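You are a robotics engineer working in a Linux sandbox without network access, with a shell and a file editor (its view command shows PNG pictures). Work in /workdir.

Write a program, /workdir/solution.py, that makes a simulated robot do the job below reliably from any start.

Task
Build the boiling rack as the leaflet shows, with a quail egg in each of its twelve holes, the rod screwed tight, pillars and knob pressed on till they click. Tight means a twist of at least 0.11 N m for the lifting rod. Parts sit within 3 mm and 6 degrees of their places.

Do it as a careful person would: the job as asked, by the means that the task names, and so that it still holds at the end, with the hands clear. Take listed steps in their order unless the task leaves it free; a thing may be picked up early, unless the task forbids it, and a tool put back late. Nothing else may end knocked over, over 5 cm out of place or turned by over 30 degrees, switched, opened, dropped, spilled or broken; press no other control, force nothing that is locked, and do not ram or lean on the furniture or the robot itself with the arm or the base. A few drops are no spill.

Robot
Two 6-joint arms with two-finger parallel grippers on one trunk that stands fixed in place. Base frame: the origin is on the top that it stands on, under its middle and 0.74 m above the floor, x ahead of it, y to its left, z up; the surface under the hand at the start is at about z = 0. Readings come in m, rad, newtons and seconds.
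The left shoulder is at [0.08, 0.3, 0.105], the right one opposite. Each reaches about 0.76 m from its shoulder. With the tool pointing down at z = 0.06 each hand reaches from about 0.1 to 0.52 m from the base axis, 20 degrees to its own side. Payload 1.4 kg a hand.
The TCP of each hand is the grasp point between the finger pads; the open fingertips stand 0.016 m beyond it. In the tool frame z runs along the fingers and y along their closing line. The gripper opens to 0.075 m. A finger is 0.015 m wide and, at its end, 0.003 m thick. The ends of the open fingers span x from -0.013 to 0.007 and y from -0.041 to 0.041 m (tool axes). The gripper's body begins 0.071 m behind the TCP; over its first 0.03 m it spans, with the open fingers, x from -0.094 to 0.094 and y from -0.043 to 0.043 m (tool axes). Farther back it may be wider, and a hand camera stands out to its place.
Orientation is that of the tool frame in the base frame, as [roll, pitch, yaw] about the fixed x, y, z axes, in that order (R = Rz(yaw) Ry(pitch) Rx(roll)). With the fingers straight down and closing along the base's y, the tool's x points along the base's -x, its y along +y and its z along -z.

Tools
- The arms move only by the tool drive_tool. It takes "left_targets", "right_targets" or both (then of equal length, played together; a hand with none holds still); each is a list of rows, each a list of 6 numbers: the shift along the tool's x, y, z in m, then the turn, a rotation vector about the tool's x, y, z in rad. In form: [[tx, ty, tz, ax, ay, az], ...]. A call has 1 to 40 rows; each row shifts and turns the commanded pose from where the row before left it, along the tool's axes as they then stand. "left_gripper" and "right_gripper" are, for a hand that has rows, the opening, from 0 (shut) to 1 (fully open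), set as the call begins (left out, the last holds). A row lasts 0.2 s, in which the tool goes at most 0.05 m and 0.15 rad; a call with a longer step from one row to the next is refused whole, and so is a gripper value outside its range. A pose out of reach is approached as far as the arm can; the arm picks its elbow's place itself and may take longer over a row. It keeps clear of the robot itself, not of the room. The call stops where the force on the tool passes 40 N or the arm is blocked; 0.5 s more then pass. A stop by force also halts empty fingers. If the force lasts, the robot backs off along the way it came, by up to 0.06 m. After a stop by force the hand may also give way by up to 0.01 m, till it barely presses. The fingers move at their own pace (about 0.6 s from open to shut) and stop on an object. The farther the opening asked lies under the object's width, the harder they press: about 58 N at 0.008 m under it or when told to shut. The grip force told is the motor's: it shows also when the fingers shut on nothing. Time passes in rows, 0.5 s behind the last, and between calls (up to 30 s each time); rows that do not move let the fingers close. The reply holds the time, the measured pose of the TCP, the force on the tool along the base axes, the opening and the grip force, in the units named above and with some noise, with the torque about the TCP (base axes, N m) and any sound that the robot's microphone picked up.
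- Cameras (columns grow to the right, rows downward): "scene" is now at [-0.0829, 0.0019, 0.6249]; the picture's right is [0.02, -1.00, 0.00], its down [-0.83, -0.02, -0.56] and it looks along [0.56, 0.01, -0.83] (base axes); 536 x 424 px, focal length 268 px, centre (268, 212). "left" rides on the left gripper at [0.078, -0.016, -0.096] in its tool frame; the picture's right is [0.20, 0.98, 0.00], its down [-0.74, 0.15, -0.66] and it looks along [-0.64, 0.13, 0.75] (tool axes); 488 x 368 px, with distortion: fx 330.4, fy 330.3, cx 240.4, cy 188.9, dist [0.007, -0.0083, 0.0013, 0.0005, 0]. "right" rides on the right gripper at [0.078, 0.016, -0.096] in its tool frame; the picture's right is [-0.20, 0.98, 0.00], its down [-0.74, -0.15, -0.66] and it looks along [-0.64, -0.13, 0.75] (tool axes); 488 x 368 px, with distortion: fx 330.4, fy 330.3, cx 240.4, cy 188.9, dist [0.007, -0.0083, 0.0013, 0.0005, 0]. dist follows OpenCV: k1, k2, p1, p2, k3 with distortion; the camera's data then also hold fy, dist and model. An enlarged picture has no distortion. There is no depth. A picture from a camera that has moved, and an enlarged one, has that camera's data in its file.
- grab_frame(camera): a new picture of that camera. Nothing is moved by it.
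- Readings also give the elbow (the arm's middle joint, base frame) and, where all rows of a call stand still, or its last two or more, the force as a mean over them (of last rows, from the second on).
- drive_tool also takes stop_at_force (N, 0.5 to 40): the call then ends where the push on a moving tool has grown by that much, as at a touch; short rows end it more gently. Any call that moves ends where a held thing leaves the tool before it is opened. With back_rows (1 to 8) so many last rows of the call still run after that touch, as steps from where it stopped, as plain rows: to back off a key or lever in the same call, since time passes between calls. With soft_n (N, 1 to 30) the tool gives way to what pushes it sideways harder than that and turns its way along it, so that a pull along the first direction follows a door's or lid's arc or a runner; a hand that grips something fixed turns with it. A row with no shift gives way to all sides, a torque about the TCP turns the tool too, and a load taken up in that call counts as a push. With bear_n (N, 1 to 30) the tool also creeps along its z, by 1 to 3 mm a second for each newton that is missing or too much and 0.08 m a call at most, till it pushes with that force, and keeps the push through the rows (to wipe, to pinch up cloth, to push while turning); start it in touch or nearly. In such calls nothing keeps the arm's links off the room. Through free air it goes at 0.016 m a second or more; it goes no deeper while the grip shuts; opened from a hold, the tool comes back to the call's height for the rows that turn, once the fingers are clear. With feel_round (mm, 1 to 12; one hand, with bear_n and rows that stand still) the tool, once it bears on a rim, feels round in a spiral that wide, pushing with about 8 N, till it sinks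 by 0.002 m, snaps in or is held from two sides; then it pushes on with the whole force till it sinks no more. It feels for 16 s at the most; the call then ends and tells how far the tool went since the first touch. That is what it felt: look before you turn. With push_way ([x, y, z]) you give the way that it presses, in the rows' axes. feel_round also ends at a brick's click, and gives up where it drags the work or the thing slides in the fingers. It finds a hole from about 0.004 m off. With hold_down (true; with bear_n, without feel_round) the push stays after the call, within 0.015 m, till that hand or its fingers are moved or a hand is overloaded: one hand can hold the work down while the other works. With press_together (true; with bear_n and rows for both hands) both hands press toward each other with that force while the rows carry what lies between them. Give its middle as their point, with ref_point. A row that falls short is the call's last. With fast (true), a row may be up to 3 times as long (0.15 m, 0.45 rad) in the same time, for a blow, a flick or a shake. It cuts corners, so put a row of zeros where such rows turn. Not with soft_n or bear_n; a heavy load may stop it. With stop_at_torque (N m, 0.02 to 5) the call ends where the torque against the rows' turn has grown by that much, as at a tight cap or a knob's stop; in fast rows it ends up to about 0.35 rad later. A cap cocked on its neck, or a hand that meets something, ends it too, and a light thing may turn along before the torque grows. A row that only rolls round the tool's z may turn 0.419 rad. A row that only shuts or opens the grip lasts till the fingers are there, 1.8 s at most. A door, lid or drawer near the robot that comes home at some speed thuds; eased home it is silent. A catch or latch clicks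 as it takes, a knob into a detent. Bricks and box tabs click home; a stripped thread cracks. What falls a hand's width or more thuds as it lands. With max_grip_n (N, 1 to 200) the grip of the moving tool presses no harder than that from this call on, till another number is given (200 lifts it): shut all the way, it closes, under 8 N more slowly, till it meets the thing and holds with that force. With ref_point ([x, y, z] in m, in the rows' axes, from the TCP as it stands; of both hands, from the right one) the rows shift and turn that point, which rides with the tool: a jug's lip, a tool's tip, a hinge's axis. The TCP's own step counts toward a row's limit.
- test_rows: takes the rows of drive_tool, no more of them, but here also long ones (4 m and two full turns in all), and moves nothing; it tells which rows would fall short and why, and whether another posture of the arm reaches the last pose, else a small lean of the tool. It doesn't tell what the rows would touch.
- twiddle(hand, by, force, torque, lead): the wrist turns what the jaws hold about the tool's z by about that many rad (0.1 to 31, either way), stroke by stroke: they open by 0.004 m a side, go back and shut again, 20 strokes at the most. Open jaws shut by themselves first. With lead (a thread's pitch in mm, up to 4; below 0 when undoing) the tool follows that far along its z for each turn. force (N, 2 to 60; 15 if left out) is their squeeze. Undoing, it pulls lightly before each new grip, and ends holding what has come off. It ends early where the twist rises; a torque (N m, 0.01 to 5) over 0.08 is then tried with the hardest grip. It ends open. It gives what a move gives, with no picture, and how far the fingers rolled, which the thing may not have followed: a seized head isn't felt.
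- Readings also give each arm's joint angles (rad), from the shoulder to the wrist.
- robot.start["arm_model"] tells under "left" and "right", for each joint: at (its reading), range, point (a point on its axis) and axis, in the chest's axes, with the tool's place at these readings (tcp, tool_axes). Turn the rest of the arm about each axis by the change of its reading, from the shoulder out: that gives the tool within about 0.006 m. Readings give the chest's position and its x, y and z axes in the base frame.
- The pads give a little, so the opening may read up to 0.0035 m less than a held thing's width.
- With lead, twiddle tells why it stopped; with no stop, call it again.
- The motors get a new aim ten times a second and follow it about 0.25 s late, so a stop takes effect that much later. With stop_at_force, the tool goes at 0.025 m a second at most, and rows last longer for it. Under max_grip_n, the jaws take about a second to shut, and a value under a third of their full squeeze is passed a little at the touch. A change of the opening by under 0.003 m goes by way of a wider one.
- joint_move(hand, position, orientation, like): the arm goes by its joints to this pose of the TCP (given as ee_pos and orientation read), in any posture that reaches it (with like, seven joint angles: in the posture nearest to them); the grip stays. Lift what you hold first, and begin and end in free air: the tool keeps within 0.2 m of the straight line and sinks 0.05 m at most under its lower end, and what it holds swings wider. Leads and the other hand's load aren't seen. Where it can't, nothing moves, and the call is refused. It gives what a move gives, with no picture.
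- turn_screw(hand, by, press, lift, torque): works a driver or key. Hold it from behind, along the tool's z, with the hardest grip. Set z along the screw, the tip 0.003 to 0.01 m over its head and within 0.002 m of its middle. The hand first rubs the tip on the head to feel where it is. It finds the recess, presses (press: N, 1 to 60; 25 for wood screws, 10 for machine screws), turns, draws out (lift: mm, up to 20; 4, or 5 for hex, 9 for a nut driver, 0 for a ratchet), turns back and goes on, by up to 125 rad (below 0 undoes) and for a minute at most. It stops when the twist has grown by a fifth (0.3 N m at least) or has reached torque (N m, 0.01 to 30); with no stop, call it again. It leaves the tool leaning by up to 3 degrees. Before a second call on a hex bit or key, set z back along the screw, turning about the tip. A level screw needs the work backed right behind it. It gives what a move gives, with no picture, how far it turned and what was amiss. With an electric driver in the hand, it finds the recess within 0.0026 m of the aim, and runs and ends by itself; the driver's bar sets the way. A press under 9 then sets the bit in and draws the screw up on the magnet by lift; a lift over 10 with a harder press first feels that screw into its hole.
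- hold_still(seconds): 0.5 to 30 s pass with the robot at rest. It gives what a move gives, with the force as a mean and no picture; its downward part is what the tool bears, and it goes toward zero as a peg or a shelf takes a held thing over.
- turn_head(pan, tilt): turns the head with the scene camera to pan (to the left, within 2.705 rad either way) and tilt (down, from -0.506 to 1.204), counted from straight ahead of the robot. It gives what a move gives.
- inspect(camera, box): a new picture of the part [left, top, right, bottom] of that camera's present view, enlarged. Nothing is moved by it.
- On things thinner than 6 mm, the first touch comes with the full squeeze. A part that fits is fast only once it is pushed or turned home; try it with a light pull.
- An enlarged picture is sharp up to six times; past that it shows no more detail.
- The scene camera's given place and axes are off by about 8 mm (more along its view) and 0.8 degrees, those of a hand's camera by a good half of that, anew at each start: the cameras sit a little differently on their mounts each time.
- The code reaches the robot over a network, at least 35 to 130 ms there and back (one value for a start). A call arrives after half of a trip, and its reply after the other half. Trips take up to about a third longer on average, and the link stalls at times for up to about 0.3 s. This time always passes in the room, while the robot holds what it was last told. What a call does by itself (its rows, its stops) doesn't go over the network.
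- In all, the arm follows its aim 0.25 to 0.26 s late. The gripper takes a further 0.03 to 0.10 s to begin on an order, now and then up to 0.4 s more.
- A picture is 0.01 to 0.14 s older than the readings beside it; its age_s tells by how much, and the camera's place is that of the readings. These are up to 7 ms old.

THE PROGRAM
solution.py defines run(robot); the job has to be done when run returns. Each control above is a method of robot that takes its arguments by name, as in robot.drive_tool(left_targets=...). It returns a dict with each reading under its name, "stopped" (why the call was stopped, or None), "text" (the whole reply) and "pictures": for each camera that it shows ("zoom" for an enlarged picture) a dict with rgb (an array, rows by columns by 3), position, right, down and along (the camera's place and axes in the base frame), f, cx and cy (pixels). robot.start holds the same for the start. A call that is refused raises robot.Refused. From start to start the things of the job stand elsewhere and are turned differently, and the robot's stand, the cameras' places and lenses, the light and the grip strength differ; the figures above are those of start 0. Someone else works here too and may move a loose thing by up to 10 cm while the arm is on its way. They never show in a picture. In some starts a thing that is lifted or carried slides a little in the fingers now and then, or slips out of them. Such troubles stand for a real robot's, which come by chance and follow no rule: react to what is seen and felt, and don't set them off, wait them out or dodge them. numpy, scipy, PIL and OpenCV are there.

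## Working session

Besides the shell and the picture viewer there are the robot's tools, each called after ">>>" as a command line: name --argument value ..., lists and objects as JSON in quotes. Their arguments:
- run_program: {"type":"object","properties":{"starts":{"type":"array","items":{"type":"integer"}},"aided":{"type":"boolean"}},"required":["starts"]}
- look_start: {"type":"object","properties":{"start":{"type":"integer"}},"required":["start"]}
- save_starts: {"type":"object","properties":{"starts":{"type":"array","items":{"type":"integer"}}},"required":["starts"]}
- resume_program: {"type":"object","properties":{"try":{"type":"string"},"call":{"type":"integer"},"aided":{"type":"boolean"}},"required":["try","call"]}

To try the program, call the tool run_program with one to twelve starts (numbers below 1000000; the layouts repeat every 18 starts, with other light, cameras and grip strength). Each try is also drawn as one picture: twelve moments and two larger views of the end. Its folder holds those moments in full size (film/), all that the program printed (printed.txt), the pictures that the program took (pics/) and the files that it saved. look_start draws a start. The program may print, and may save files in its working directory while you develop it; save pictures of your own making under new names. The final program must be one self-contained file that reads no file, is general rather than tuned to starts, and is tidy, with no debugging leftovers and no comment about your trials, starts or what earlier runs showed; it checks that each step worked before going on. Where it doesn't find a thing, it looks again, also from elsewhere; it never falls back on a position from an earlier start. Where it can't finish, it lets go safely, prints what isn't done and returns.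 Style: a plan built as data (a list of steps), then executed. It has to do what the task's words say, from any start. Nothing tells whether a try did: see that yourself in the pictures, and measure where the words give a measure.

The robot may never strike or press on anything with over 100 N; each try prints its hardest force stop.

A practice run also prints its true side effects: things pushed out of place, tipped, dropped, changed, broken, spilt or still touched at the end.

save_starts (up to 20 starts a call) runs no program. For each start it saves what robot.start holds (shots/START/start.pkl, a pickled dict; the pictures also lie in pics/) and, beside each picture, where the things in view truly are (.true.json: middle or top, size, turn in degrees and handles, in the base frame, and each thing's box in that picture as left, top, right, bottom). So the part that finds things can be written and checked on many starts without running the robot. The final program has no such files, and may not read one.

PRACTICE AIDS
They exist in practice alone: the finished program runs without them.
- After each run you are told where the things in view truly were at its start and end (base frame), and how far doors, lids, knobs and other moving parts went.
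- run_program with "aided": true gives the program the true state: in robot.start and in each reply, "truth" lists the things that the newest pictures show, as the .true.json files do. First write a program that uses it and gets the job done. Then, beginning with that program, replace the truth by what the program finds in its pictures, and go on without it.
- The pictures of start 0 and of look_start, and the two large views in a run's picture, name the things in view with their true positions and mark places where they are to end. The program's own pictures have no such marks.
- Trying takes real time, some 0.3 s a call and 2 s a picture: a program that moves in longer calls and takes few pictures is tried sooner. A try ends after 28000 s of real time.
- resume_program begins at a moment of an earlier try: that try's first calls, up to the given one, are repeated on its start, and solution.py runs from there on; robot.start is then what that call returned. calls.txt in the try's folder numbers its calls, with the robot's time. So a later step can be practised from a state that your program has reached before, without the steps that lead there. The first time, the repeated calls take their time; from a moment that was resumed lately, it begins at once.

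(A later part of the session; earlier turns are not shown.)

```bash
cd /workdir; ls -R runs | head -70; grep -v '^\[{' runs/002_start0/printed.txt | cut -c1-400 | head -8; cat runs/002_start0/calls.txt
```

```text
runs:
002_start0

runs/002_start0:
calls.txt
film
film.png
pics
printed.txt
solution.py
z_base.png
z_eggs.png
z_l1.png
z_l2.png
z_l3.png
z_l4.png
z_l5.png
z_leaf.png
z_stand.png
z_tier.png

runs/002_start0/film:
00_0s.png
01_0s.png
02_0s.png
03_0s.png
04_0s.png
05_0s.png
06_3s.png
07_3s.png
08_3s.png
09_3s.png
10_3s.png
11_3s.png

runs/002_start0/pics:
000_left.json
000_left.png
000_right.json
000_right.png
000_scene.json
000_scene.png
001_zoom.json
001_zoom.png
002_zoom.json
002_zoom.png
003_zoom.json
003_zoom.png
004_zoom.json
004_zoom.png
005_zoom.json
005_zoom.png
006_zoom.json
006_zoom.png
007_zoom.json
007_zoom.png
008_zoom.json
008_zoom.png
009_zoom.json
009_zoom.png
010_zoom.json
010_zoom.png
011_right.json
011_right.png
leaf (424, 536, 3) {'position': array([-0.0829,  0.0019,  0.6249]), 'right': array([ 0.0245, -0.9997,  0.    ]), 'down': array([-0.8272, -0.0203, -0.5616]), 'along': array([ 0.5614,  0.0137, -0.8274]), 'f': 843.5, 'cx': 277.5, 'cy': 525.7, 'age_s': 0.122}
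3.15 times; it has an f, cx and cy of its own
l1 (424, 536, 3) {'position': array([-0.0829,  0.0019,  0.6249]), 'right': array([ 0.0245, -0.9997,  0.    ]), 'down': array([-0.8272, -0.0203, -0.5616]), 'along': array([ 0.5614,  0.0137, -0.8274]), 'f': 1792.5, 'cx': 556.1, 'cy': 1062.9, 'age_s': 0.099}
6.70 times; it has an f, cx and cy of its own
l2 (424, 536, 3) {'position': array([-0.0829,  0.0019,  0.6249]), 'right': array([ 0.0245, -0.9997,  0.    ]), 'down': array([-0.8272, -0.0203, -0.5616]), 'along': array([ 0.5614,  0.0137, -0.8274]), 'f': 1792.5, 'cx': 40.2, 'cy': 1062.9, 'age_s': 0.122}
6.70 times; it has an f, cx and cy of its own
l3 (424, 536, 3) {'position': array([-0.0829,  0.0019,  0.6249]), 'right': array([ 0.0245, -0.9997,  0.    ]), 'down': array([-0.8272, -0.0203, -0.5616]), 'along': array([ 0.5614,  0.0137, -0.8274]), 'f': 1792.5, 'cx': 556.1, 'cy': 828.4, 'age_s': 0.119}
6.70 times; it has an f, cx and cy of its own
1 0.1 s inspect
2 0.4 s inspect
3 0.7 s inspect
4 0.9 s inspect
5 1.2 s inspect
6 1.5 s inspect
7 1.8 s inspect
8 2.0 s inspect
9 2.3 s inspect
10 2.6 s inspect
11 2.8 s grab_frame
```

```bash
cd /workdir; mkdir -p tools; cat > tools/mont.py <<'EOF'
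#!/usr/bin/env python3
"""mont.py out cols scale files..."""
import sys
from PIL import Image, ImageDraw
out, cols, sc = sys.argv[1], int(sys.argv[2]), float(sys.argv[3])
fs = sys.argv[4:]
ims = [Image.open(f).convert('RGB') for f in fs]
ims = [im.resize((int(im.width*sc), int(im.height*sc)), Image.LANCZOS) for im in ims]
w = max(i.width for i in ims); h = max(i.height for i in ims)
rows = (len(ims)+cols-1)//cols
W = Image.new('RGB', (w*cols, h*rows))
d = ImageDraw.Draw(W)
for k, im in enumerate(ims):
    W.paste(im, ((k % cols)*w, (k//cols)*h))
    p = fs[k].split('/')
    d.text(((k % cols)*w+2, (k//cols)*h+2), p[-1][:-4], fill=(255, 255, 0))
W.save(out)
EOF
chmod +x tools/mont.py; cd runs/002_start0; ../../tools/mont.py /tmp/m.png 3 1 z_l1.png z_l2.png z_l3.png z_l4.png z_l5.png z_leaf.png;  ../../tools/mont.py /tmp/m1.png 2 1 z_base.png z_tier.png z_stand.png z_eggs.png
```

```text
(no output)
```

View /tmp/m.png

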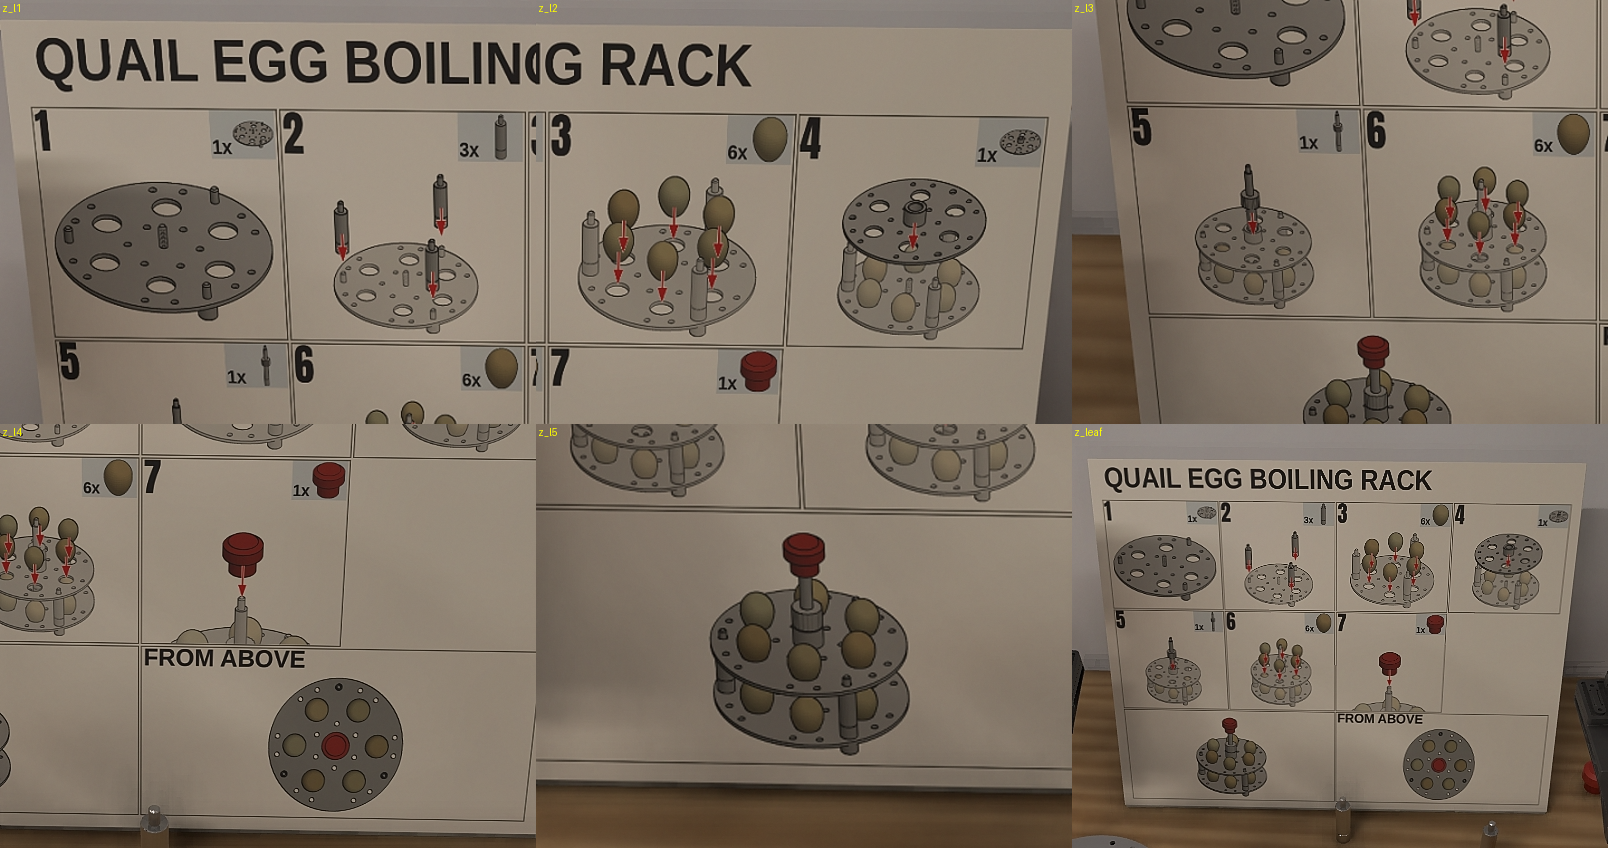

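View /tmp/m1.png

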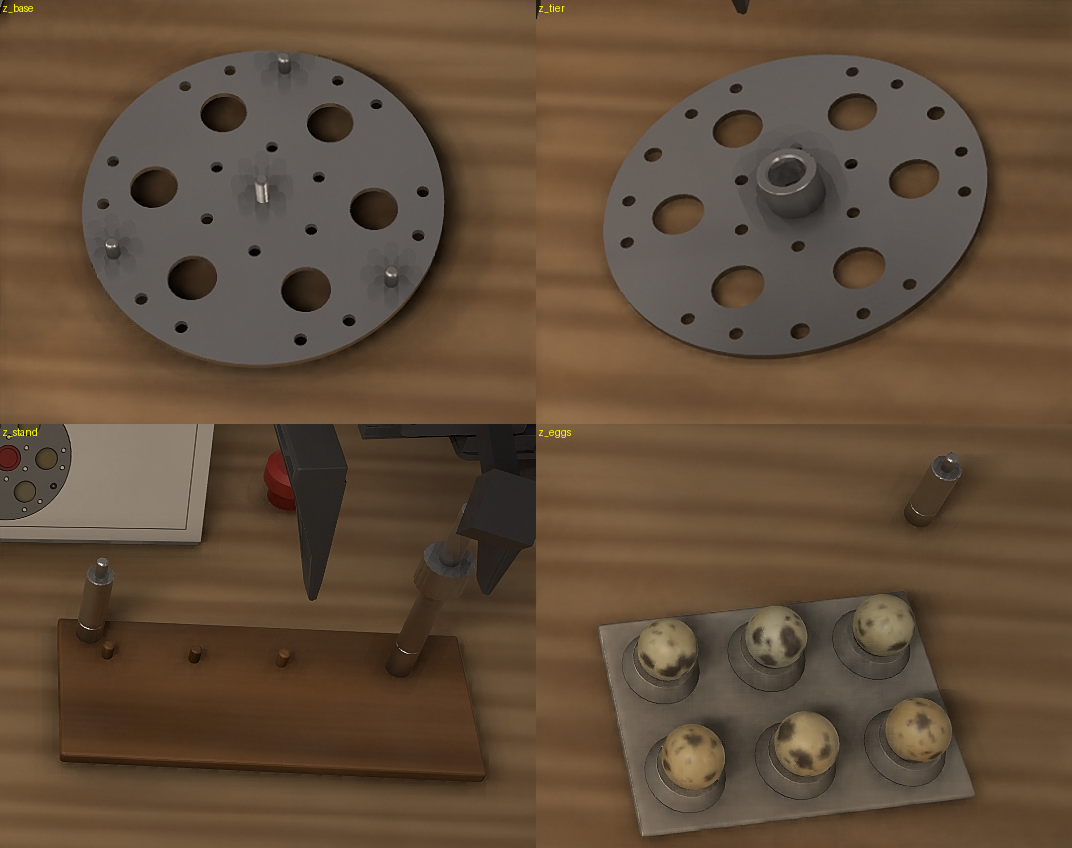

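```bash
cd /workdir
cat > solution.py <<'EOF'
import numpy as np, json, pickle, time
from scipy.spatial.transform import Rotation as Rot
LOG=[]
def Rdown(yaw,pitch=0,roll=0):
    return (Rot.from_euler('z',yaw)*Rot.from_euler('y',pitch)*Rot.from_euler('x',roll)).as_matrix()@np.diag([-1.,1,-1])
def run(robot):
    st=robot.start
    cmd={h:[np.array(st[h+'_ee_pos']),Rot.from_euler('xyz',st[h+'_orientation']).as_matrix()] for h in('left','right')}
    def call(name,**k):
        t=time.time()
        r=getattr(robot,name)(**k)
        LOG.append((name,k,r,time.time()-t,{h:[c[0].copy(),c[1].copy()] for h,c in cmd.items()}))
        return r
    def go(h,p,R,v=0.03,tail=0,**k):
        p0,R0=cmd[h]; p=np.array(p,float)
        rv=Rot.from_matrix(R0.T@R).as_rotvec()
        n=int(max(1,np.ceil(np.linalg.norm(p-p0)/v),np.ceil(np.linalg.norm(rv)/0.14)))
        rows=[];Rc=R0
        for i in range(n):
            rows.append(list(Rc.T@(p-p0)/n)+list(rv/n)); Rc=Rc@Rot.from_rotvec(rv/n).as_matrix()
        rows+=[[0]*6]*tail
        cmd[h]=[p,R]
        r=call('drive_tool',**{h+'_targets':[[float(x) for x in q] for q in rows]},**k)
        Rm=Rot.from_euler('xyz',r[h+'_orientation']).as_matrix()
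        print(h,r['t'],np.round(p,4),'err',np.round((r[h+'_ee_pos']-p)*1000,1),np.round(np.degrees(Rot.from_matrix(Rm@R.T).as_rotvec()),2),r[h+'_ft_force'],r[h+'_torque'],r['stopped'],list(r.get('pictures',{})),round(LOG[-1][3],2))
        return r
    r=go('right',cmd['right'][0],cmd['right'][1]); print(r['text'])
    r=go('right',cmd['right'][0],cmd['right'][1])
    go('left',[0.3,0.3,0.22],Rdown(0))
    go('right',[0.35,-0.22,0.22],Rdown(0))
    go('right',[0.24,0.0,0.14],Rdown(0.9))
    call('grab_frame',camera='right')
    for i in range(3): go('right',[0.24,0.0,0.14],Rdown(0.9))
    for ax in range(3):
      for d in [1,2,3,4,5,6,8,10,8,6,4,2,0,-2,-4,-6,0]:
        p=np.array([0.24,0.0,0.14]); p[ax]+=d/1000
        go('right',p,Rdown(0.9))
    go('right',[0.27,0.045,0.07],Rdown(0.9))
    call('grab_frame',camera='right')
    for g in (0.6,0.3,0.0):
        r=go('right',[0.27,0.045,0.07],Rdown(0.9),right_gripper=g)
        call('grab_frame',camera='right')
    print(r['text'])
    call('inspect',camera='scene',box=[195,150,335,280])
    r=call('hold_still',seconds=1.0); print(r['text'])
    r=call('test_rows',right_targets=[[0,0,-0.9,0,0,0]]); print(r)
    pickle.dump(LOG,open('log.pkl','wb'))
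    print([(l[0],round(l[3],2)) for l in LOG if l[0]!='drive_tool'])
    print(' '*3000)
EOF
```

```text
(no output)
```

>>> run_program --starts '[0]'

```text
start 0: the program ran to its end; ended at 56 s after 71 calls; force stops 0; side effects: er base is still touched; picture: runs/003_start0/film.png
truly, at the start (base frame, m): egg rack base middle [0.277, 0.055, 0.016], turned -95.0 degrees; upper egg tier middle [0.396, 0.265, 0.01], turned 102.0 degrees; fresh quail egg middle [0.164, 0.29, 0.023], turned 133.0 degrees; fresh quail egg middle [0.213, 0.296, 0.023], turned 145.0 degrees; fresh quail egg middle [0.169, 0.24, 0.023], turned 56.0 degrees; fresh quail egg middle [0.219, 0.246, 0.023], turned -171.0 degrees; fresh quail egg middle [0.175, 0.191, 0.023], turned 12.0 degrees; fresh quail egg middle [0.225, 0.196, 0.023], turned -140.0 degrees; fresh quail egg middle [0.138, -0.108, 0.023], turned 4.0 degrees; fresh quail egg middle [0.187, -0.101, 0.023], turned 10.0 degrees; fresh quail egg middle [0.145, -0.157, 0.023], turned 13.0 degrees; fresh quail egg middle [0.194, -0.15, 0.023], turned 119.0 degrees; fresh quail egg middle [0.152, -0.207, 0.023], turned -132.0 degrees; fresh quail egg middle [0.201, -0.2, 0.023], turned 69.0 degrees; rack pillar middle [0.478, 0.031, 0.028], turned 116.0 degrees; rack pillar middle [0.443, -0.104, 0.036], turned -7.0 degrees
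truly, at the end (base frame, m): egg rack base middle [0.284, 0.057, 0.016], turned -100.0 degrees; upper egg tier middle [0.396, 0.265, 0.01], turned 102.0 degrees; fresh quail egg middle [0.164, 0.29, 0.023], turned 133.0 degrees; fresh quail egg middle [0.213, 0.296, 0.023], turned 145.0 degrees; fresh quail egg middle [0.169, 0.24, 0.023], turned 56.0 degrees; fresh quail egg middle [0.219, 0.246, 0.023], turned -171.0 degrees; fresh quail egg middle [0.175, 0.191, 0.023], turned 12.0 degrees; fresh quail egg middle [0.225, 0.196, 0.023], turned -140.0 degrees; fresh quail egg middle [0.138, -0.108, 0.023], turned 4.0 degrees; fresh quail egg middle [0.187, -0.101, 0.023], turned 10.0 degrees; fresh quail egg middle [0.145, -0.157, 0.023], turned 13.0 degrees; fresh quail egg middle [0.194, -0.15, 0.023], turned 119.0 degrees; fresh quail egg middle [0.152, -0.207, 0.023], turned -132.0 degrees; fresh quail egg middle [0.201, -0.2, 0.023], turned 69.0 degrees; rack pillar middle [0.478, 0.031, 0.028], turned 116.0 degrees; rack pillar middle [0.443, -0.104, 0.036], turned -7.0 degrees
```

```bash
cd /workdir; cat runs/003*/printed.txt | cut -c1-300 | sed 's/  */ /g'
```

```text
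right 0.8 [ 0.3879 -0.2213 0.1242] err [ 0.1 -0.3 0. ] [0. 0. 0.] [-0.3, 0.6, -0.5] [0.0, 0.01, 0.02] None [] 1.68
t: 0.8
left_ee_pos: [0.3967, 0.2956, 0.1288]
left_orientation: [-3.133, -0.02, -3.141]
left_ft_force: [0.7, -0.5, 0.0]
left_mean force: [-0.14, -0.05, 0.23]
left_torque: [0.0, 0.01, -0.01]
left_width: 0.0748
left_finger_force: 0.1
left_joint angles: [0.009, 0.447, 0.0, 1.264, 1.449, 1.562, 0.009]
left_elbow: [0.192, 0.2992, 0.3414]
right_ee_pos: [0.388, -0.2216, 0.1242]
right_orientation: [-3.14, -0.019, 3.137]
right_ft_force: [-0.3, 0.6, -0.5]
right_mean force: [0.05, -0.17, -0.09]
right_torque: [0.0, 0.01, 0.02]
right_width: 0.075
right_finger_force: 0.1
right_joint angles: [0.208, 0.442, 0.0, 1.29, 1.428, 1.569, 0.213]
right_elbow: [0.1891, -0.2734, 0.3445]
right joints allow a turn about the tool's z of: [1.92, -2.269]
chest position: [0.0, -0.0, 0.1051]
chest axes: [[1.0, 0.0, 0.0], [0.0, 1.0, 0.0], [0.0, 0.0, 1.0]]
head pan, tilt: [0.024, 0.974]
right 1.6 [ 0.3879 -0.2213 0.1242] err [ 0.1 -0.3 0. ] [0. 0. 0.] [0.2, -0.3, 0.2] [0.0, -0.01, 0.04] None [] 1.63
left 2.8 [0.3 0.3 0.22] err [ 54.2 -4.2 -52.3] [-0.49 0.06 -0.02] [2.0, -0.8, 1.0] [-0.01, -0.05, 0.04] None [] 1.4
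right 3.8 [ 0.35 -0.22 0.22] err [ 24.1 -0.3 -68.1] [-0.2 1.38 -0.2 ] [-0.2, 0.7, -0.1] [0.01, -0.01, 0.01] None [] 1.16
right 6.2 [0.24 0. 0.14] err [ 25.3 -3.4 -61.5] [-0. 0.64 -0.77] [-2.8, -4.2, -1.5] [0.03, -0.04, -0.02] None [] 2.49
right 7.1 [0.24 0. 0.14] err [ 25.1 -3. -61.5] [ 0.09 0.56 -0.77] [-1.1, -3.1, 0.0] [-0.02, 0.02, -0.04] None [] 0.93
right 7.9 [0.24 0. 0.14] err [ 25.1 -2.9 -61.5] [ 0.09 0.56 -0.77] [-1.3, -2.2, -0.1] [0.02, -0.01, -0.02] None [] 0.84
right 8.7 [0.24 0. 0.14] err [ 25.1 -2.9 -61.5] [ 0.09 0.56 -0.77] [-2.0, -3.4, -0.1] [0.0, -0.01, -0.03] None [] 0.84
right 9.5 [0.241 0. 0.14 ] err [ 24.8 -2.3 -61.8] [ 0.09 0.56 -0.77] [-2.7, -3.3, -1.0] [0.0, -0.01, -0.01] None [] 1.05
right 10.3 [0.242 0. 0.14 ] err [ 23.9 -2.3 -61.8] [ 0.09 0.56 -0.77] [-0.7, -2.6, -0.6] [0.0, -0.02, 0.01] None [] 0.89
right 11.1 [0.243 0. 0.14 ] err [ 24.8 -1.6 -61.5] [ 0.22 0.46 -0.65] [-4.2, -4.4, -0.4] [0.03, -0.03, -0.08] None [] 0.8
right 11.9 [0.244 0. 0.14 ] err [ 23.6 -1.4 -61.4] [ 0.22 0.46 -0.65] [-1.3, -1.5, -0.9] [0.03, -0.02, 0.01] None [] 1.08
right 12.7 [0.245 0. 0.14 ] err [ 23.1 -1.6 -61.5] [ 0.22 0.46 -0.65] [-2.7, -3.4, -0.1] [0.0, 0.01, -0.02] None [] 1.22
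right 13.5 [0.246 0. 0.14 ] err [ 22.1 -0.9 -61.4] [ 0.22 0.46 -0.54] [-3.4, -3.9, -1.6] [-0.03, 0.01, -0.02] None [] 0.93
right 14.3 [0.248 0. 0.14 ] err [ 22.5 -0.7 -61.9] [ 0.31 0.38 -0.48] [-2.1, -3.3, -0.9] [-0.01, -0.02, 0.01] None [] 1.08
right 15.1 [0.25 0. 0.14] err [ 23.2 0.1 -60.9] [ 0.31 0.38 -0.6 ] [-2.1, -1.9, -0.8] [-0.01, -0.02, -0.05] None [] 1.13
right 15.9 [0.248 0. 0.14 ] err [ 24.9 0.5 -60.8] [ 0.4 0.31 -0.48] [-1.0, -1.0, -0.5] [0.0, -0.02, 0.0] None [] 0.99
right 16.7 [0.246 0. 0.14 ] err [ 26.3 0.8 -60.8] [ 0.4 0.31 -0.48] [0.7, 0.0, -0.2] [0.02, 0.01, 0.0] None [] 0.77
right 17.5 [0.244 0. 0.14 ] err [ 25.5 -1.5 -63.9] [-0.14 0.74 -0.37] [1.9, 1.0, 0.6] [0.0, -0.01, 0.02] None [] 0.96
right 18.3 [0.242 0. 0.14 ] err [ 25.5 -1.1 -65. ] [-0.32 0.89 -0.37] [1.6, 2.1, 1.1] [0.0, 0.01, 0.02] None [] 1.33
right 19.2 [0.24 0. 0.14] err [ 25.6 -1.3 -66. ] [-0.37 0.92 -0.26] [3.3, 4.3, 0.4] [0.03, 0.0, -0.01] None [] 0.89
right 20.0 [0.238 0. 0.14 ] err [ 25.7 -0.5 -66.4] [-0.46 0.99 -0.14] [2.2, 3.1, 0.9] [-0.01, 0.03, 0.0] None [] 0.72
right 20.8 [0.236 0. 0.14 ] err [ 25.8 0.5 -67.1] [-0.54 1.06 -0.2 ] [-0.4, -0.1, -0.5] [0.02, 0.01, 0.02] None [] 0.86
right 21.6 [0.234 0. 0.14 ] err [ 26.6 0.1 -66.2] [-0.41 0.96 -0.26] [2.3, 2.9, 0.8] [0.01, 0.02, 0.06] None [] 0.91
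right 22.4 [0.24 0. 0.14] err [ 22.2 -1. -65.5] [-0.41 0.96 -0.37] [-0.2, -1.2, -1.8] [-0.02, -0.06, -0.01] None [] 0.68
right 23.2 [0.24 0.001 0.14 ] err [ 22.3 -1.9 -65.5] [-0.41 0.96 -0.37] [-1.1, -1.1, -0.9] [0.01, -0.01, -0.01] None [] 0.67
right 24.0 [0.24 0.002 0.14 ] err [ 23.1 -0.5 -63.3] [-0.01 0.63 -0.25] [-1.0, -2.4, -1.3] [0.01, -0.03, -0.01] None [] 1.1
right 24.8 [0.24 0.003 0.14 ] err [ 23.2 -1.5 -63.2] [-0.01 0.63 -0.25] [-1.1, -1.2, -1.0] [0.0, -0.04, -0.02] None [] 0.67
right 25.6 [0.24 0.004 0.14 ] err [ 23.4 -0.9 -62.1] [ 0.22 0.46 -0.14] [-3.6, -4.9, -1.0] [0.02, 0.01, 0.0] None [] 0.72
right 26.4 [0.24 0.005 0.14 ] err [ 24.2 -2. -61.6] [ 0.31 0.38 -0.25] [-0.5, -3.1, -0.7] [0.0, 0.0, -0.02] None [] 0.98
right 27.2 [0.24 0.006 0.14 ] err [ 24.7 -1.6 -61. ] [ 0.4 0.31 -0.14] [-0.2, -2.0, 0.2] [0.03, -0.01, -0.03] None [] 0.82
right 28.0 [0.24 0.008 0.14 ] err [ 25.1 -2.1 -61.3] [ 0.31 0.39 -0.14] [-3.3, -3.3, -2.1] [0.01, -0.01, -0.01] None [] 0.75
right 28.8 [0.24 0.01 0.14] err [ 25.4 -2.8 -61.3] [ 0.4 0.31 -0.25] [-2.1, -3.0, -1.2] [0.02, 0.0, 0.02] None [] 1.05
right 29.6 [0.24 0.008 0.14 ] err [ 25.6 -0.6 -61.2] [ 0.47 0.4 -0.25] [0.5, -0.3, 0.8] [-0.01, 0.03, 0.02] None [] 1.44
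right 30.4 [0.24 0.006 0.14 ] err [ 25.7 1.1 -61.7] [ 0.47 0.4 -0.25] [0.5, 0.8, 0.2] [0.01, 0.03, 0.05] None [] 1.02
right 31.3 [0.24 0.004 0.14 ] err [ 24.2 0.2 -64.6] [-0.19 0.78 -0.26] [1.5, 2.4, 0.1] [0.0, 0.0, 0.0] None [] 1.23
right 32.1 [0.24 0.002 0.14 ] err [ 24.9 1. -64.9] [-0.23 0.81 -0.37] [1.6, 2.2, 0.8] [-0.01, 0.01, -0.03] None [] 0.95
right 32.9 [0.24 0. 0.14] err [ 23.5 0.9 -66.8] [-0.54 1.06 -0.49] [2.1, 3.0, 0.0] [-0.02, 0.04, 0.0] None [] 0.94
right 33.7 [ 0.24 -0.002 0.14 ] err [ 23.7 1.7 -66.1] [-0.41 0.96 -0.49] [1.4, 2.6, -0.4] [0.01, 0.0, -0.04] None [] 1.08
right 34.5 [ 0.24 -0.004 0.14 ] err [ 23.4 1.5 -65.6] [-0.41 0.96 -0.37] [1.6, 2.8, -0.4] [-0.02, 0.01, -0.04] None [] 0.83
right 35.3 [ 0.24 -0.006 0.14 ] err [ 23.1 1.6 -66.2] [-0.45 0.99 -0.37] [1.3, 2.9, 1.1] [-0.05, 0.0, -0.01] None [] 1.42
right 36.1 [0.24 0. 0.14] err [ 23.7 -1. -63.2] [-0.1 0.71 -0.25] [-2.1, -4.0, -1.7] [0.05, -0.01, 0.0] None [] 0.91
right 37.0 [0.24 0. 0.141] err [ 24.1 -0.8 -63. ] [ 0.08 0.56 -0.25] [-1.1, -1.3, -0.2] [0.01, 0.0, 0.0] None [] 0.89
right 37.8 [0.24 0. 0.142] err [ 24.1 -0.7 -64. ] [ 0.08 0.56 -0.25] [-0.9, -3.0, -0.9] [0.02, 0.01, -0.01] None [] 0.68
right 38.5 [0.24 0. 0.143] err [ 24.4 -0.5 -63.1] [ 0.17 0.49 -0.25] [-1.3, -2.5, -0.3] [0.02, 0.01, 0.04] None [] 0.9
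right 39.3 [0.24 0. 0.144] err [ 23.9 -0.9 -63.2] [-0.01 0.63 -0.25] [-1.0, -1.7, 0.0] [0.0, 0.0, 0.02] None [] 0.94
right 40.1 [0.24 0. 0.145] err [ 24.3 -0.5 -62.7] [ 0.08 0.56 -0.25] [-1.0, -2.6, -1.2] [0.04, 0.01, 0.02] None [] 0.9
right 41.0 [0.24 0. 0.146] err [ 23.8 -0.6 -63.4] [-0.01 0.63 -0.25] [-1.2, -2.1, -1.1] [0.02, 0.03, 0.02] None [] 1.22
right 41.8 [0.24 0. 0.148] err [ 23.7 -1.2 -63.8] [-0.1 0.71 -0.25] [-2.7, -4.0, -2.3] [0.04, -0.01, 0.0] None [] 1.14
right 42.6 [0.24 0. 0.15] err [ 23.2 -1.6 -65.3] [-0.19 0.78 -0.26] [-0.3, 0.1, -0.4] [0.03, -0.01, 0.0] None [] 1.18
right 43.4 [0.24 0. 0.148] err [ 23.2 -1.5 -63.6] [-0.14 0.74 -0.14] [-0.4, -1.3, -0.2] [0.03, 0.0, 0.01] None [] 1.23
right 44.2 [0.24 0. 0.146] err [ 24.2 -0.2 -61.8] [ 0.08 0.56 -0.25] [0.8, 0.5, 1.3] [-0.03, 0.01, 0.03] None [] 1.07
right 45.0 [0.24 0. 0.144] err [ 25.2 -0.3 -60.9] [ 0.22 0.46 -0.37] [1.0, 0.3, 0.8] [-0.03, 0.0, -0.02] None [] 1.07
right 45.8 [0.24 0. 0.142] err [ 24.5 0.4 -61.2] [ 0.22 0.46 -0.25] [1.0, 1.3, 1.8] [-0.04, 0.0, 0.04] None [] 0.94
right 46.8 [0.24 0. 0.14] err [ 24.4 -0.6 -60.9] [ 0.17 0.49 -0.25] [0.7, 1.1, 1.5] [-0.01, 0.03, -0.03] None [] 1.36
right 47.6 [0.24 0. 0.138] err [ 24.7 -0.1 -60.7] [ 0.22 0.46 -0.25] [1.1, 0.9, 0.4] [-0.02, 0.03, 0.01] None [] 0.77
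right 48.4 [0.24 0. 0.136] err [ 24.8 0.7 -59.8] [ 0.31 0.38 -0.25] [0.6, 1.9, 2.0] [0.01, 0.03, 0.01] None [] 0.93
right 49.2 [0.24 0. 0.134] err [ 24.4 1.1 -58.8] [ 0.4 0.31 -0.19] [2.0, 1.8, 0.8] [-0.02, 0.01, 0.05] None [] 0.7
right 50.0 [0.24 0. 0.14] err [ 23.4 -1.8 -64. ] [-0.14 0.74 -0.25] [-0.9, -2.3, -1.0] [0.03, 0.04, 0.0] None [] 0.69
right 51.2 [0.27 0.045 0.07 ] err [ 14.4 -13.6 -38.5] [-1.71 1.99 -0.09] [-4.7, -7.6, 7.4] [0.2, 0.2, 0.06] None [] 1.21
right 52.3 [0.27 0.045 0.07 ] err [ 13.2 -9.7 -38.7] [-1.35 1.99 0.31] [-2.5, -3.4, 8.7] [0.07, -0.05, 0.07] None [] 2.29
right 53.4 [0.27 0.045 0.07 ] err [ 14.2 -8.4 -38.4] [-0.91 1.71 0.31] [-1.3, 0.5, 9.9] [-0.07, 0.02, 0.03] None [] 1.64
right 54.5 [0.27 0.045 0.07 ] err [ 15.2 -6.4 -38.2] [-0.59 1.38 0.2 ] [-0.1, -0.7, 9.1] [0.0, 0.02, 0.03] None [] 1.46
t: 54.5
left_ee_pos: [0.3531, 0.2961, 0.1676]
left_orientation: [-3.133, -0.003, -3.142]
left_ft_force: [0.9, -0.5, 0.7]
left_mean force: [1.15, -0.23, 0.37]
left_torque: [0.03, -0.01, 0.02]
left_width: 0.0748
left_finger_force: 0.1
left_joint angles: [0.007, 0.269, 0.0, 1.349, 1.527, 1.562, 0.007]
left_elbow: [0.1514, 0.3005, 0.3571]
right_ee_pos: [0.2852, 0.0386, 0.0318]
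right_orientation: [3.129, -0.023, -2.238]
right_ft_force: [-0.1, -0.7, 9.1]
right_mean force: [-0.38, -0.45, 9.17]
right_torque: [0.0, 0.02, 0.03]
right_width: 0.0
right_finger_force: 44.3
right_joint angles: [0.97, 0.773, 0.0, 1.129, 1.26, 1.557, 0.066]
right_elbow: [0.1736, -0.1295, 0.2935]
right joints allow a turn about the tool's z of: [1.92, -2.094]
chest position: [0.0, -0.0, 0.1051]
chest axes: [[1.0, 0.0, 0.0001], [0.0, 1.0, 0.0], [-0.0001, 0.0, 1.0]]
head pan, tilt: [0.024, 0.974]
t: 56.3
left_ee_pos: [0.353, 0.2961, 0.1675]
left_orientation: [-3.133, -0.003, -3.142]
left_ft_force: [1.0, 0.1, 0.4]
left_mean force: [1.04, -0.03, 0.4]
left_torque: [0.0, -0.05, 0.01]
left_width: 0.0748
left_finger_force: 0.0
left_joint angles: [0.007, 0.269, 0.0, 1.349, 1.527, 1.562, 0.007]
left_elbow: [0.1514, 0.3005, 0.3571]
right_ee_pos: [0.2852, 0.0386, 0.0317]
right_orientation: [3.129, -0.023, -2.238]
right_ft_force: [-0.4, -0.1, 9.8]
right_mean force: [-0.03, 0.09, 9.74]
right_torque: [-0.01, 0.03, 0.02]
right_width: 0.0
right_finger_force: 44.2
right_joint angles: [0.97, 0.773, 0.0, 1.129, 1.26, 1.557, 0.066]
right_elbow: [0.1736, -0.1295, 0.2935]
chest position: [0.0, -0.0, 0.1051]
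chest axes: [[1.0, 0.0, 0.0001], [0.0, 1.0, 0.0], [-0.0001, 0.0, 1.0]]
head pan, tilt: [0.024, 0.974]
{'stopped': None, 'text': 'right hand would fall short: row 1 (row 1: joint 4 at its end (1 is at the shoulder); short by 0.812 m and 0.0 rad; no clear posture reaches the last pose from here)', 'right hand would fall short': 'row 1 (row 1: joint 4 at its end (1 is at the shoulder); short by 0.812 m
[('grab_frame', 1.44), ('grab_frame', 1.14), ('grab_frame', 1.27), ('grab_frame', 0.93), ('grab_frame', 0.92), ('inspect', 0.73), ('hold_still', 2.35), ('test_rows', 0.87)]
 
```

```bash
cd /workdir; cat > tools/kin0.py <<'EOF'
import numpy as np, pickle
from scipy.spatial.transform import Rotation as Rot
def rv(v): return Rot.from_rotvec(v).as_matrix()
class Kin:
    def __init__(s,m,chest):
        k=[0,1,3,4,5,6]
        s.at=np.array(m['at'])[k]; s.rng=np.array(m['range'])[k]; s.pt=np.array(m['point'])[k]+chest; s.ax=np.array(m['axis'])[k]; s.ax/=np.linalg.norm(s.ax,axis=1)[:,None]
        s.tcp=np.array(m['tcp'])+chest; s.R0=Rot.from_matrix(np.array(m['tool_axes']).T).as_matrix()
    def fk(s,q,jac=False):
        R=np.eye(3);t=np.zeros(3);A=[];P=[]
        for i in range(6):
            A.append(R@s.ax[i]);P.append(R@s.pt[i]+t)
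            Ri=rv(s.ax[i]*(q[i]-s.at[i])); t=t+R@(s.pt[i]-Ri@s.pt[i]); R=R@Ri
        p=R@s.tcp+t;R=R@s.R0
        if jac: return p,R,np.vstack([np.cross(A,p-np.array(P)).T,np.array(A).T]),np.array(P)
        return p,R
    def ik(s,p,R,q):
        q=np.array(q)
        for i in range(50):
            p0,R0,J,_=s.fk(q,True)
            e=np.r_[p-p0,Rot.from_matrix(R@R0.T).as_rotvec()]
            if np.linalg.norm(e)<1e-6: return q
            d=J.T@np.linalg.solve(J@J.T+1e-6*np.eye(6),e); q=q+d*min(1,0.3/np.abs(d).max())
def Rdown(yaw,pitch=0,roll=0):
    return (Rot.from_euler('z',yaw)*Rot.from_euler('y',pitch)*Rot.from_euler('x',roll)).as_matrix()@np.diag([-1.,1,-1])
EOF
cat > /tmp/a.py <<'EOF'
import sys; sys.path.insert(0,'tools')
from kin0 import *
np.set_printoptions(suppress=True,precision=3,linewidth=200)
st=pickle.load(open('shots/0/start.pkl','rb'))
K=Kin(st['arm_model']['right'],np.array(st['chest position']))
print(K.R0, Rot.from_euler('xyz',st['right_orientation']).as_matrix())
L=pickle.load(open('runs/003_start0/log.pkl','rb'))
for l in L[::12]:
    r=l[2]
    if 'right_ee_pos' in r:
        q=np.array(r['right_joint angles'])[[0,1,3,4,5,6]]
        p,R=K.fk(q); print(q,(p-r['right_ee_pos'])*1000,np.degrees(Rot.from_matrix(R@Rot.from_euler('xyz',r['right_orientation']).as_matrix().T).as_rotvec()))
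print('r  zmax for pitch -5,0,5,10,15,20,30,45')
for r in np.arange(0.06,0.66,0.03):
    out=[]
    for pitch in [-5,0,5,10,15,20,30,45,75]:
        zs=[];q=K.at
        for z in np.arange(0,0.40,0.005):
            q1=K.ik(np.array([0.06+r,-0.3,z]),Rdown(0,-np.radians(pitch)),q)
            if q1 is not None:
                q=q1
                if np.all(q>K.rng[:,0]) and np.all(q<K.rng[:,1]): zs.append(z)
        out.append('%.3f-%.3f'%(min(zs),max(zs)) if zs else '     -     ')
    print('%.2f'%r,*out)
EOF
python3 /tmp/a.py; cd runs/003*/pics; ls *.png; ../../../tools/mont.py /tmp/m.png 3 1 $(ls *.png | tail -n +4)
```

```text
[[-1.     0.005 -0.019]
 [ 0.005  1.    -0.002]
 [ 0.018 -0.002 -1.   ]] [[-1.     0.005 -0.019]
 [ 0.005  1.    -0.002]
 [ 0.019 -0.002 -1.   ]]
[0.208 0.442 1.29  1.428 1.569 0.213] [-0.267  0.641  0.009] [-0.035 -0.035 -0.022]
[0.951 0.539 1.321 1.281 1.562 0.063] [ 0.163 -0.055  0.443] [ 0.095 -0.066 -0.031]
[0.969 0.545 1.333 1.278 1.562 0.073] [-0.007  0.345  0.58 ] [ 0.01  -0.076  0.027]
[0.967 0.562 1.302 1.288 1.562 0.072] [-0.14  -0.078 -0.04 ] [-0.024 -0.027 -0.03 ]
[0.962 0.539 1.309 1.3   1.562 0.065] [-0.289  0.196 -0.219] [-0.01  -0.014  0.084]
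[0.963 0.77  1.14  1.276 1.56  0.065] [ 0.311 -0.107  0.157] [-0.029 -0.033 -0.032]
r  zmax for pitch -5,0,5,10,15,20,30,45
0.06 0.000-0.115 0.000-0.120 0.000-0.125 0.000-0.130 0.000-0.140 0.000-0.145 0.005-0.170 0.105-0.230      -     
0.09 0.000-0.135 0.000-0.140 0.000-0.150 0.000-0.160 0.000-0.170 0.000-0.185 0.000-0.215 0.075-0.275      -     
0.12 0.000-0.145 0.000-0.155 0.000-0.170 0.000-0.180 0.000-0.195 0.000-0.210 0.000-0.240 0.030-0.310 0.220-0.395
0.15 0.000-0.155 0.000-0.165 0.000-0.180 0.000-0.195 0.000-0.210 0.000-0.225 0.000-0.265 0.000-0.330 0.195-0.395
0.18 0.000-0.160 0.000-0.175 0.000-0.190 0.000-0.205 0.000-0.225 0.000-0.240 0.000-0.280 0.000-0.350 0.160-0.395
0.21 0.000-0.160 0.000-0.175 0.000-0.195 0.000-0.210 0.000-0.230 0.000-0.250 0.000-0.290 0.000-0.360 0.110-0.395
0.24 0.000-0.160 0.000-0.175 0.000-0.195 0.000-0.215 0.000-0.235 0.000-0.255 0.000-0.300 0.000-0.370 0.090-0.395
0.27 0.000-0.155 0.000-0.175 0.000-0.195 0.000-0.215 0.000-0.235 0.000-0.260 0.000-0.305 0.000-0.375 0.085-0.395
0.30 0.000-0.145 0.000-0.165 0.000-0.190 0.000-0.210 0.000-0.235 0.000-0.255 0.000-0.305 0.000-0.375 0.065-0.395
0.33 0.000-0.130 0.000-0.155 0.000-0.180 0.000-0.205 0.000-0.230 0.000-0.255 0.000-0.300 0.000-0.375 0.000-0.395
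0.36 0.000-0.110 0.000-0.140 0.000-0.165 0.000-0.195 0.000-0.220 0.000-0.245 0.000-0.295 0.000-0.370 0.000-0.395
0.39 0.000-0.085 0.000-0.120 0.000-0.150 0.000-0.175 0.000-0.205 0.000-0.230 0.000-0.285 0.000-0.360 0.000-0.395
0.42 0.000-0.050 0.000-0.090 0.000-0.125 0.000-0.155 0.000-0.185 0.000-0.215 0.000-0.270 0.000-0.345 0.000-0.395
0.45      -      0.000-0.050 0.000-0.090 0.000-0.125 0.000-0.160 0.000-0.195 0.000-0.250 0.000-0.330 0.000-0.395
0.48      -           -      0.000-0.040 0.000-0.085 0.000-0.125 0.000-0.160 0.000-0.225 0.000-0.305 0.000-0.395
0.51      -           -           -      0.000-0.015 0.000-0.070 0.000-0.115 0.000-0.190 0.000-0.280 0.000-0.395
0.54      -           -           -           -           -      0.000-0.055 0.000-0.145 0.000-0.250 0.000-0.395
0.57      -           -           -           -           -           -      0.000-0.090 0.000-0.215 0.000-0.395
0.60      -           -           -           -           -           -      0.000-0.010 0.000-0.170 0.000-0.370
0.63      -           -           -           -           -           -           -      0.000-0.115 0.000-0.335
0.66      -           -           -           -           -           -           -      0.000-0.025 0.000-0.300
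000_left.png
000_right.png
000_scene.png
007_right.png
071_right.png
073_right.png
075_right.png
077_right.png
078_zoom.png
```

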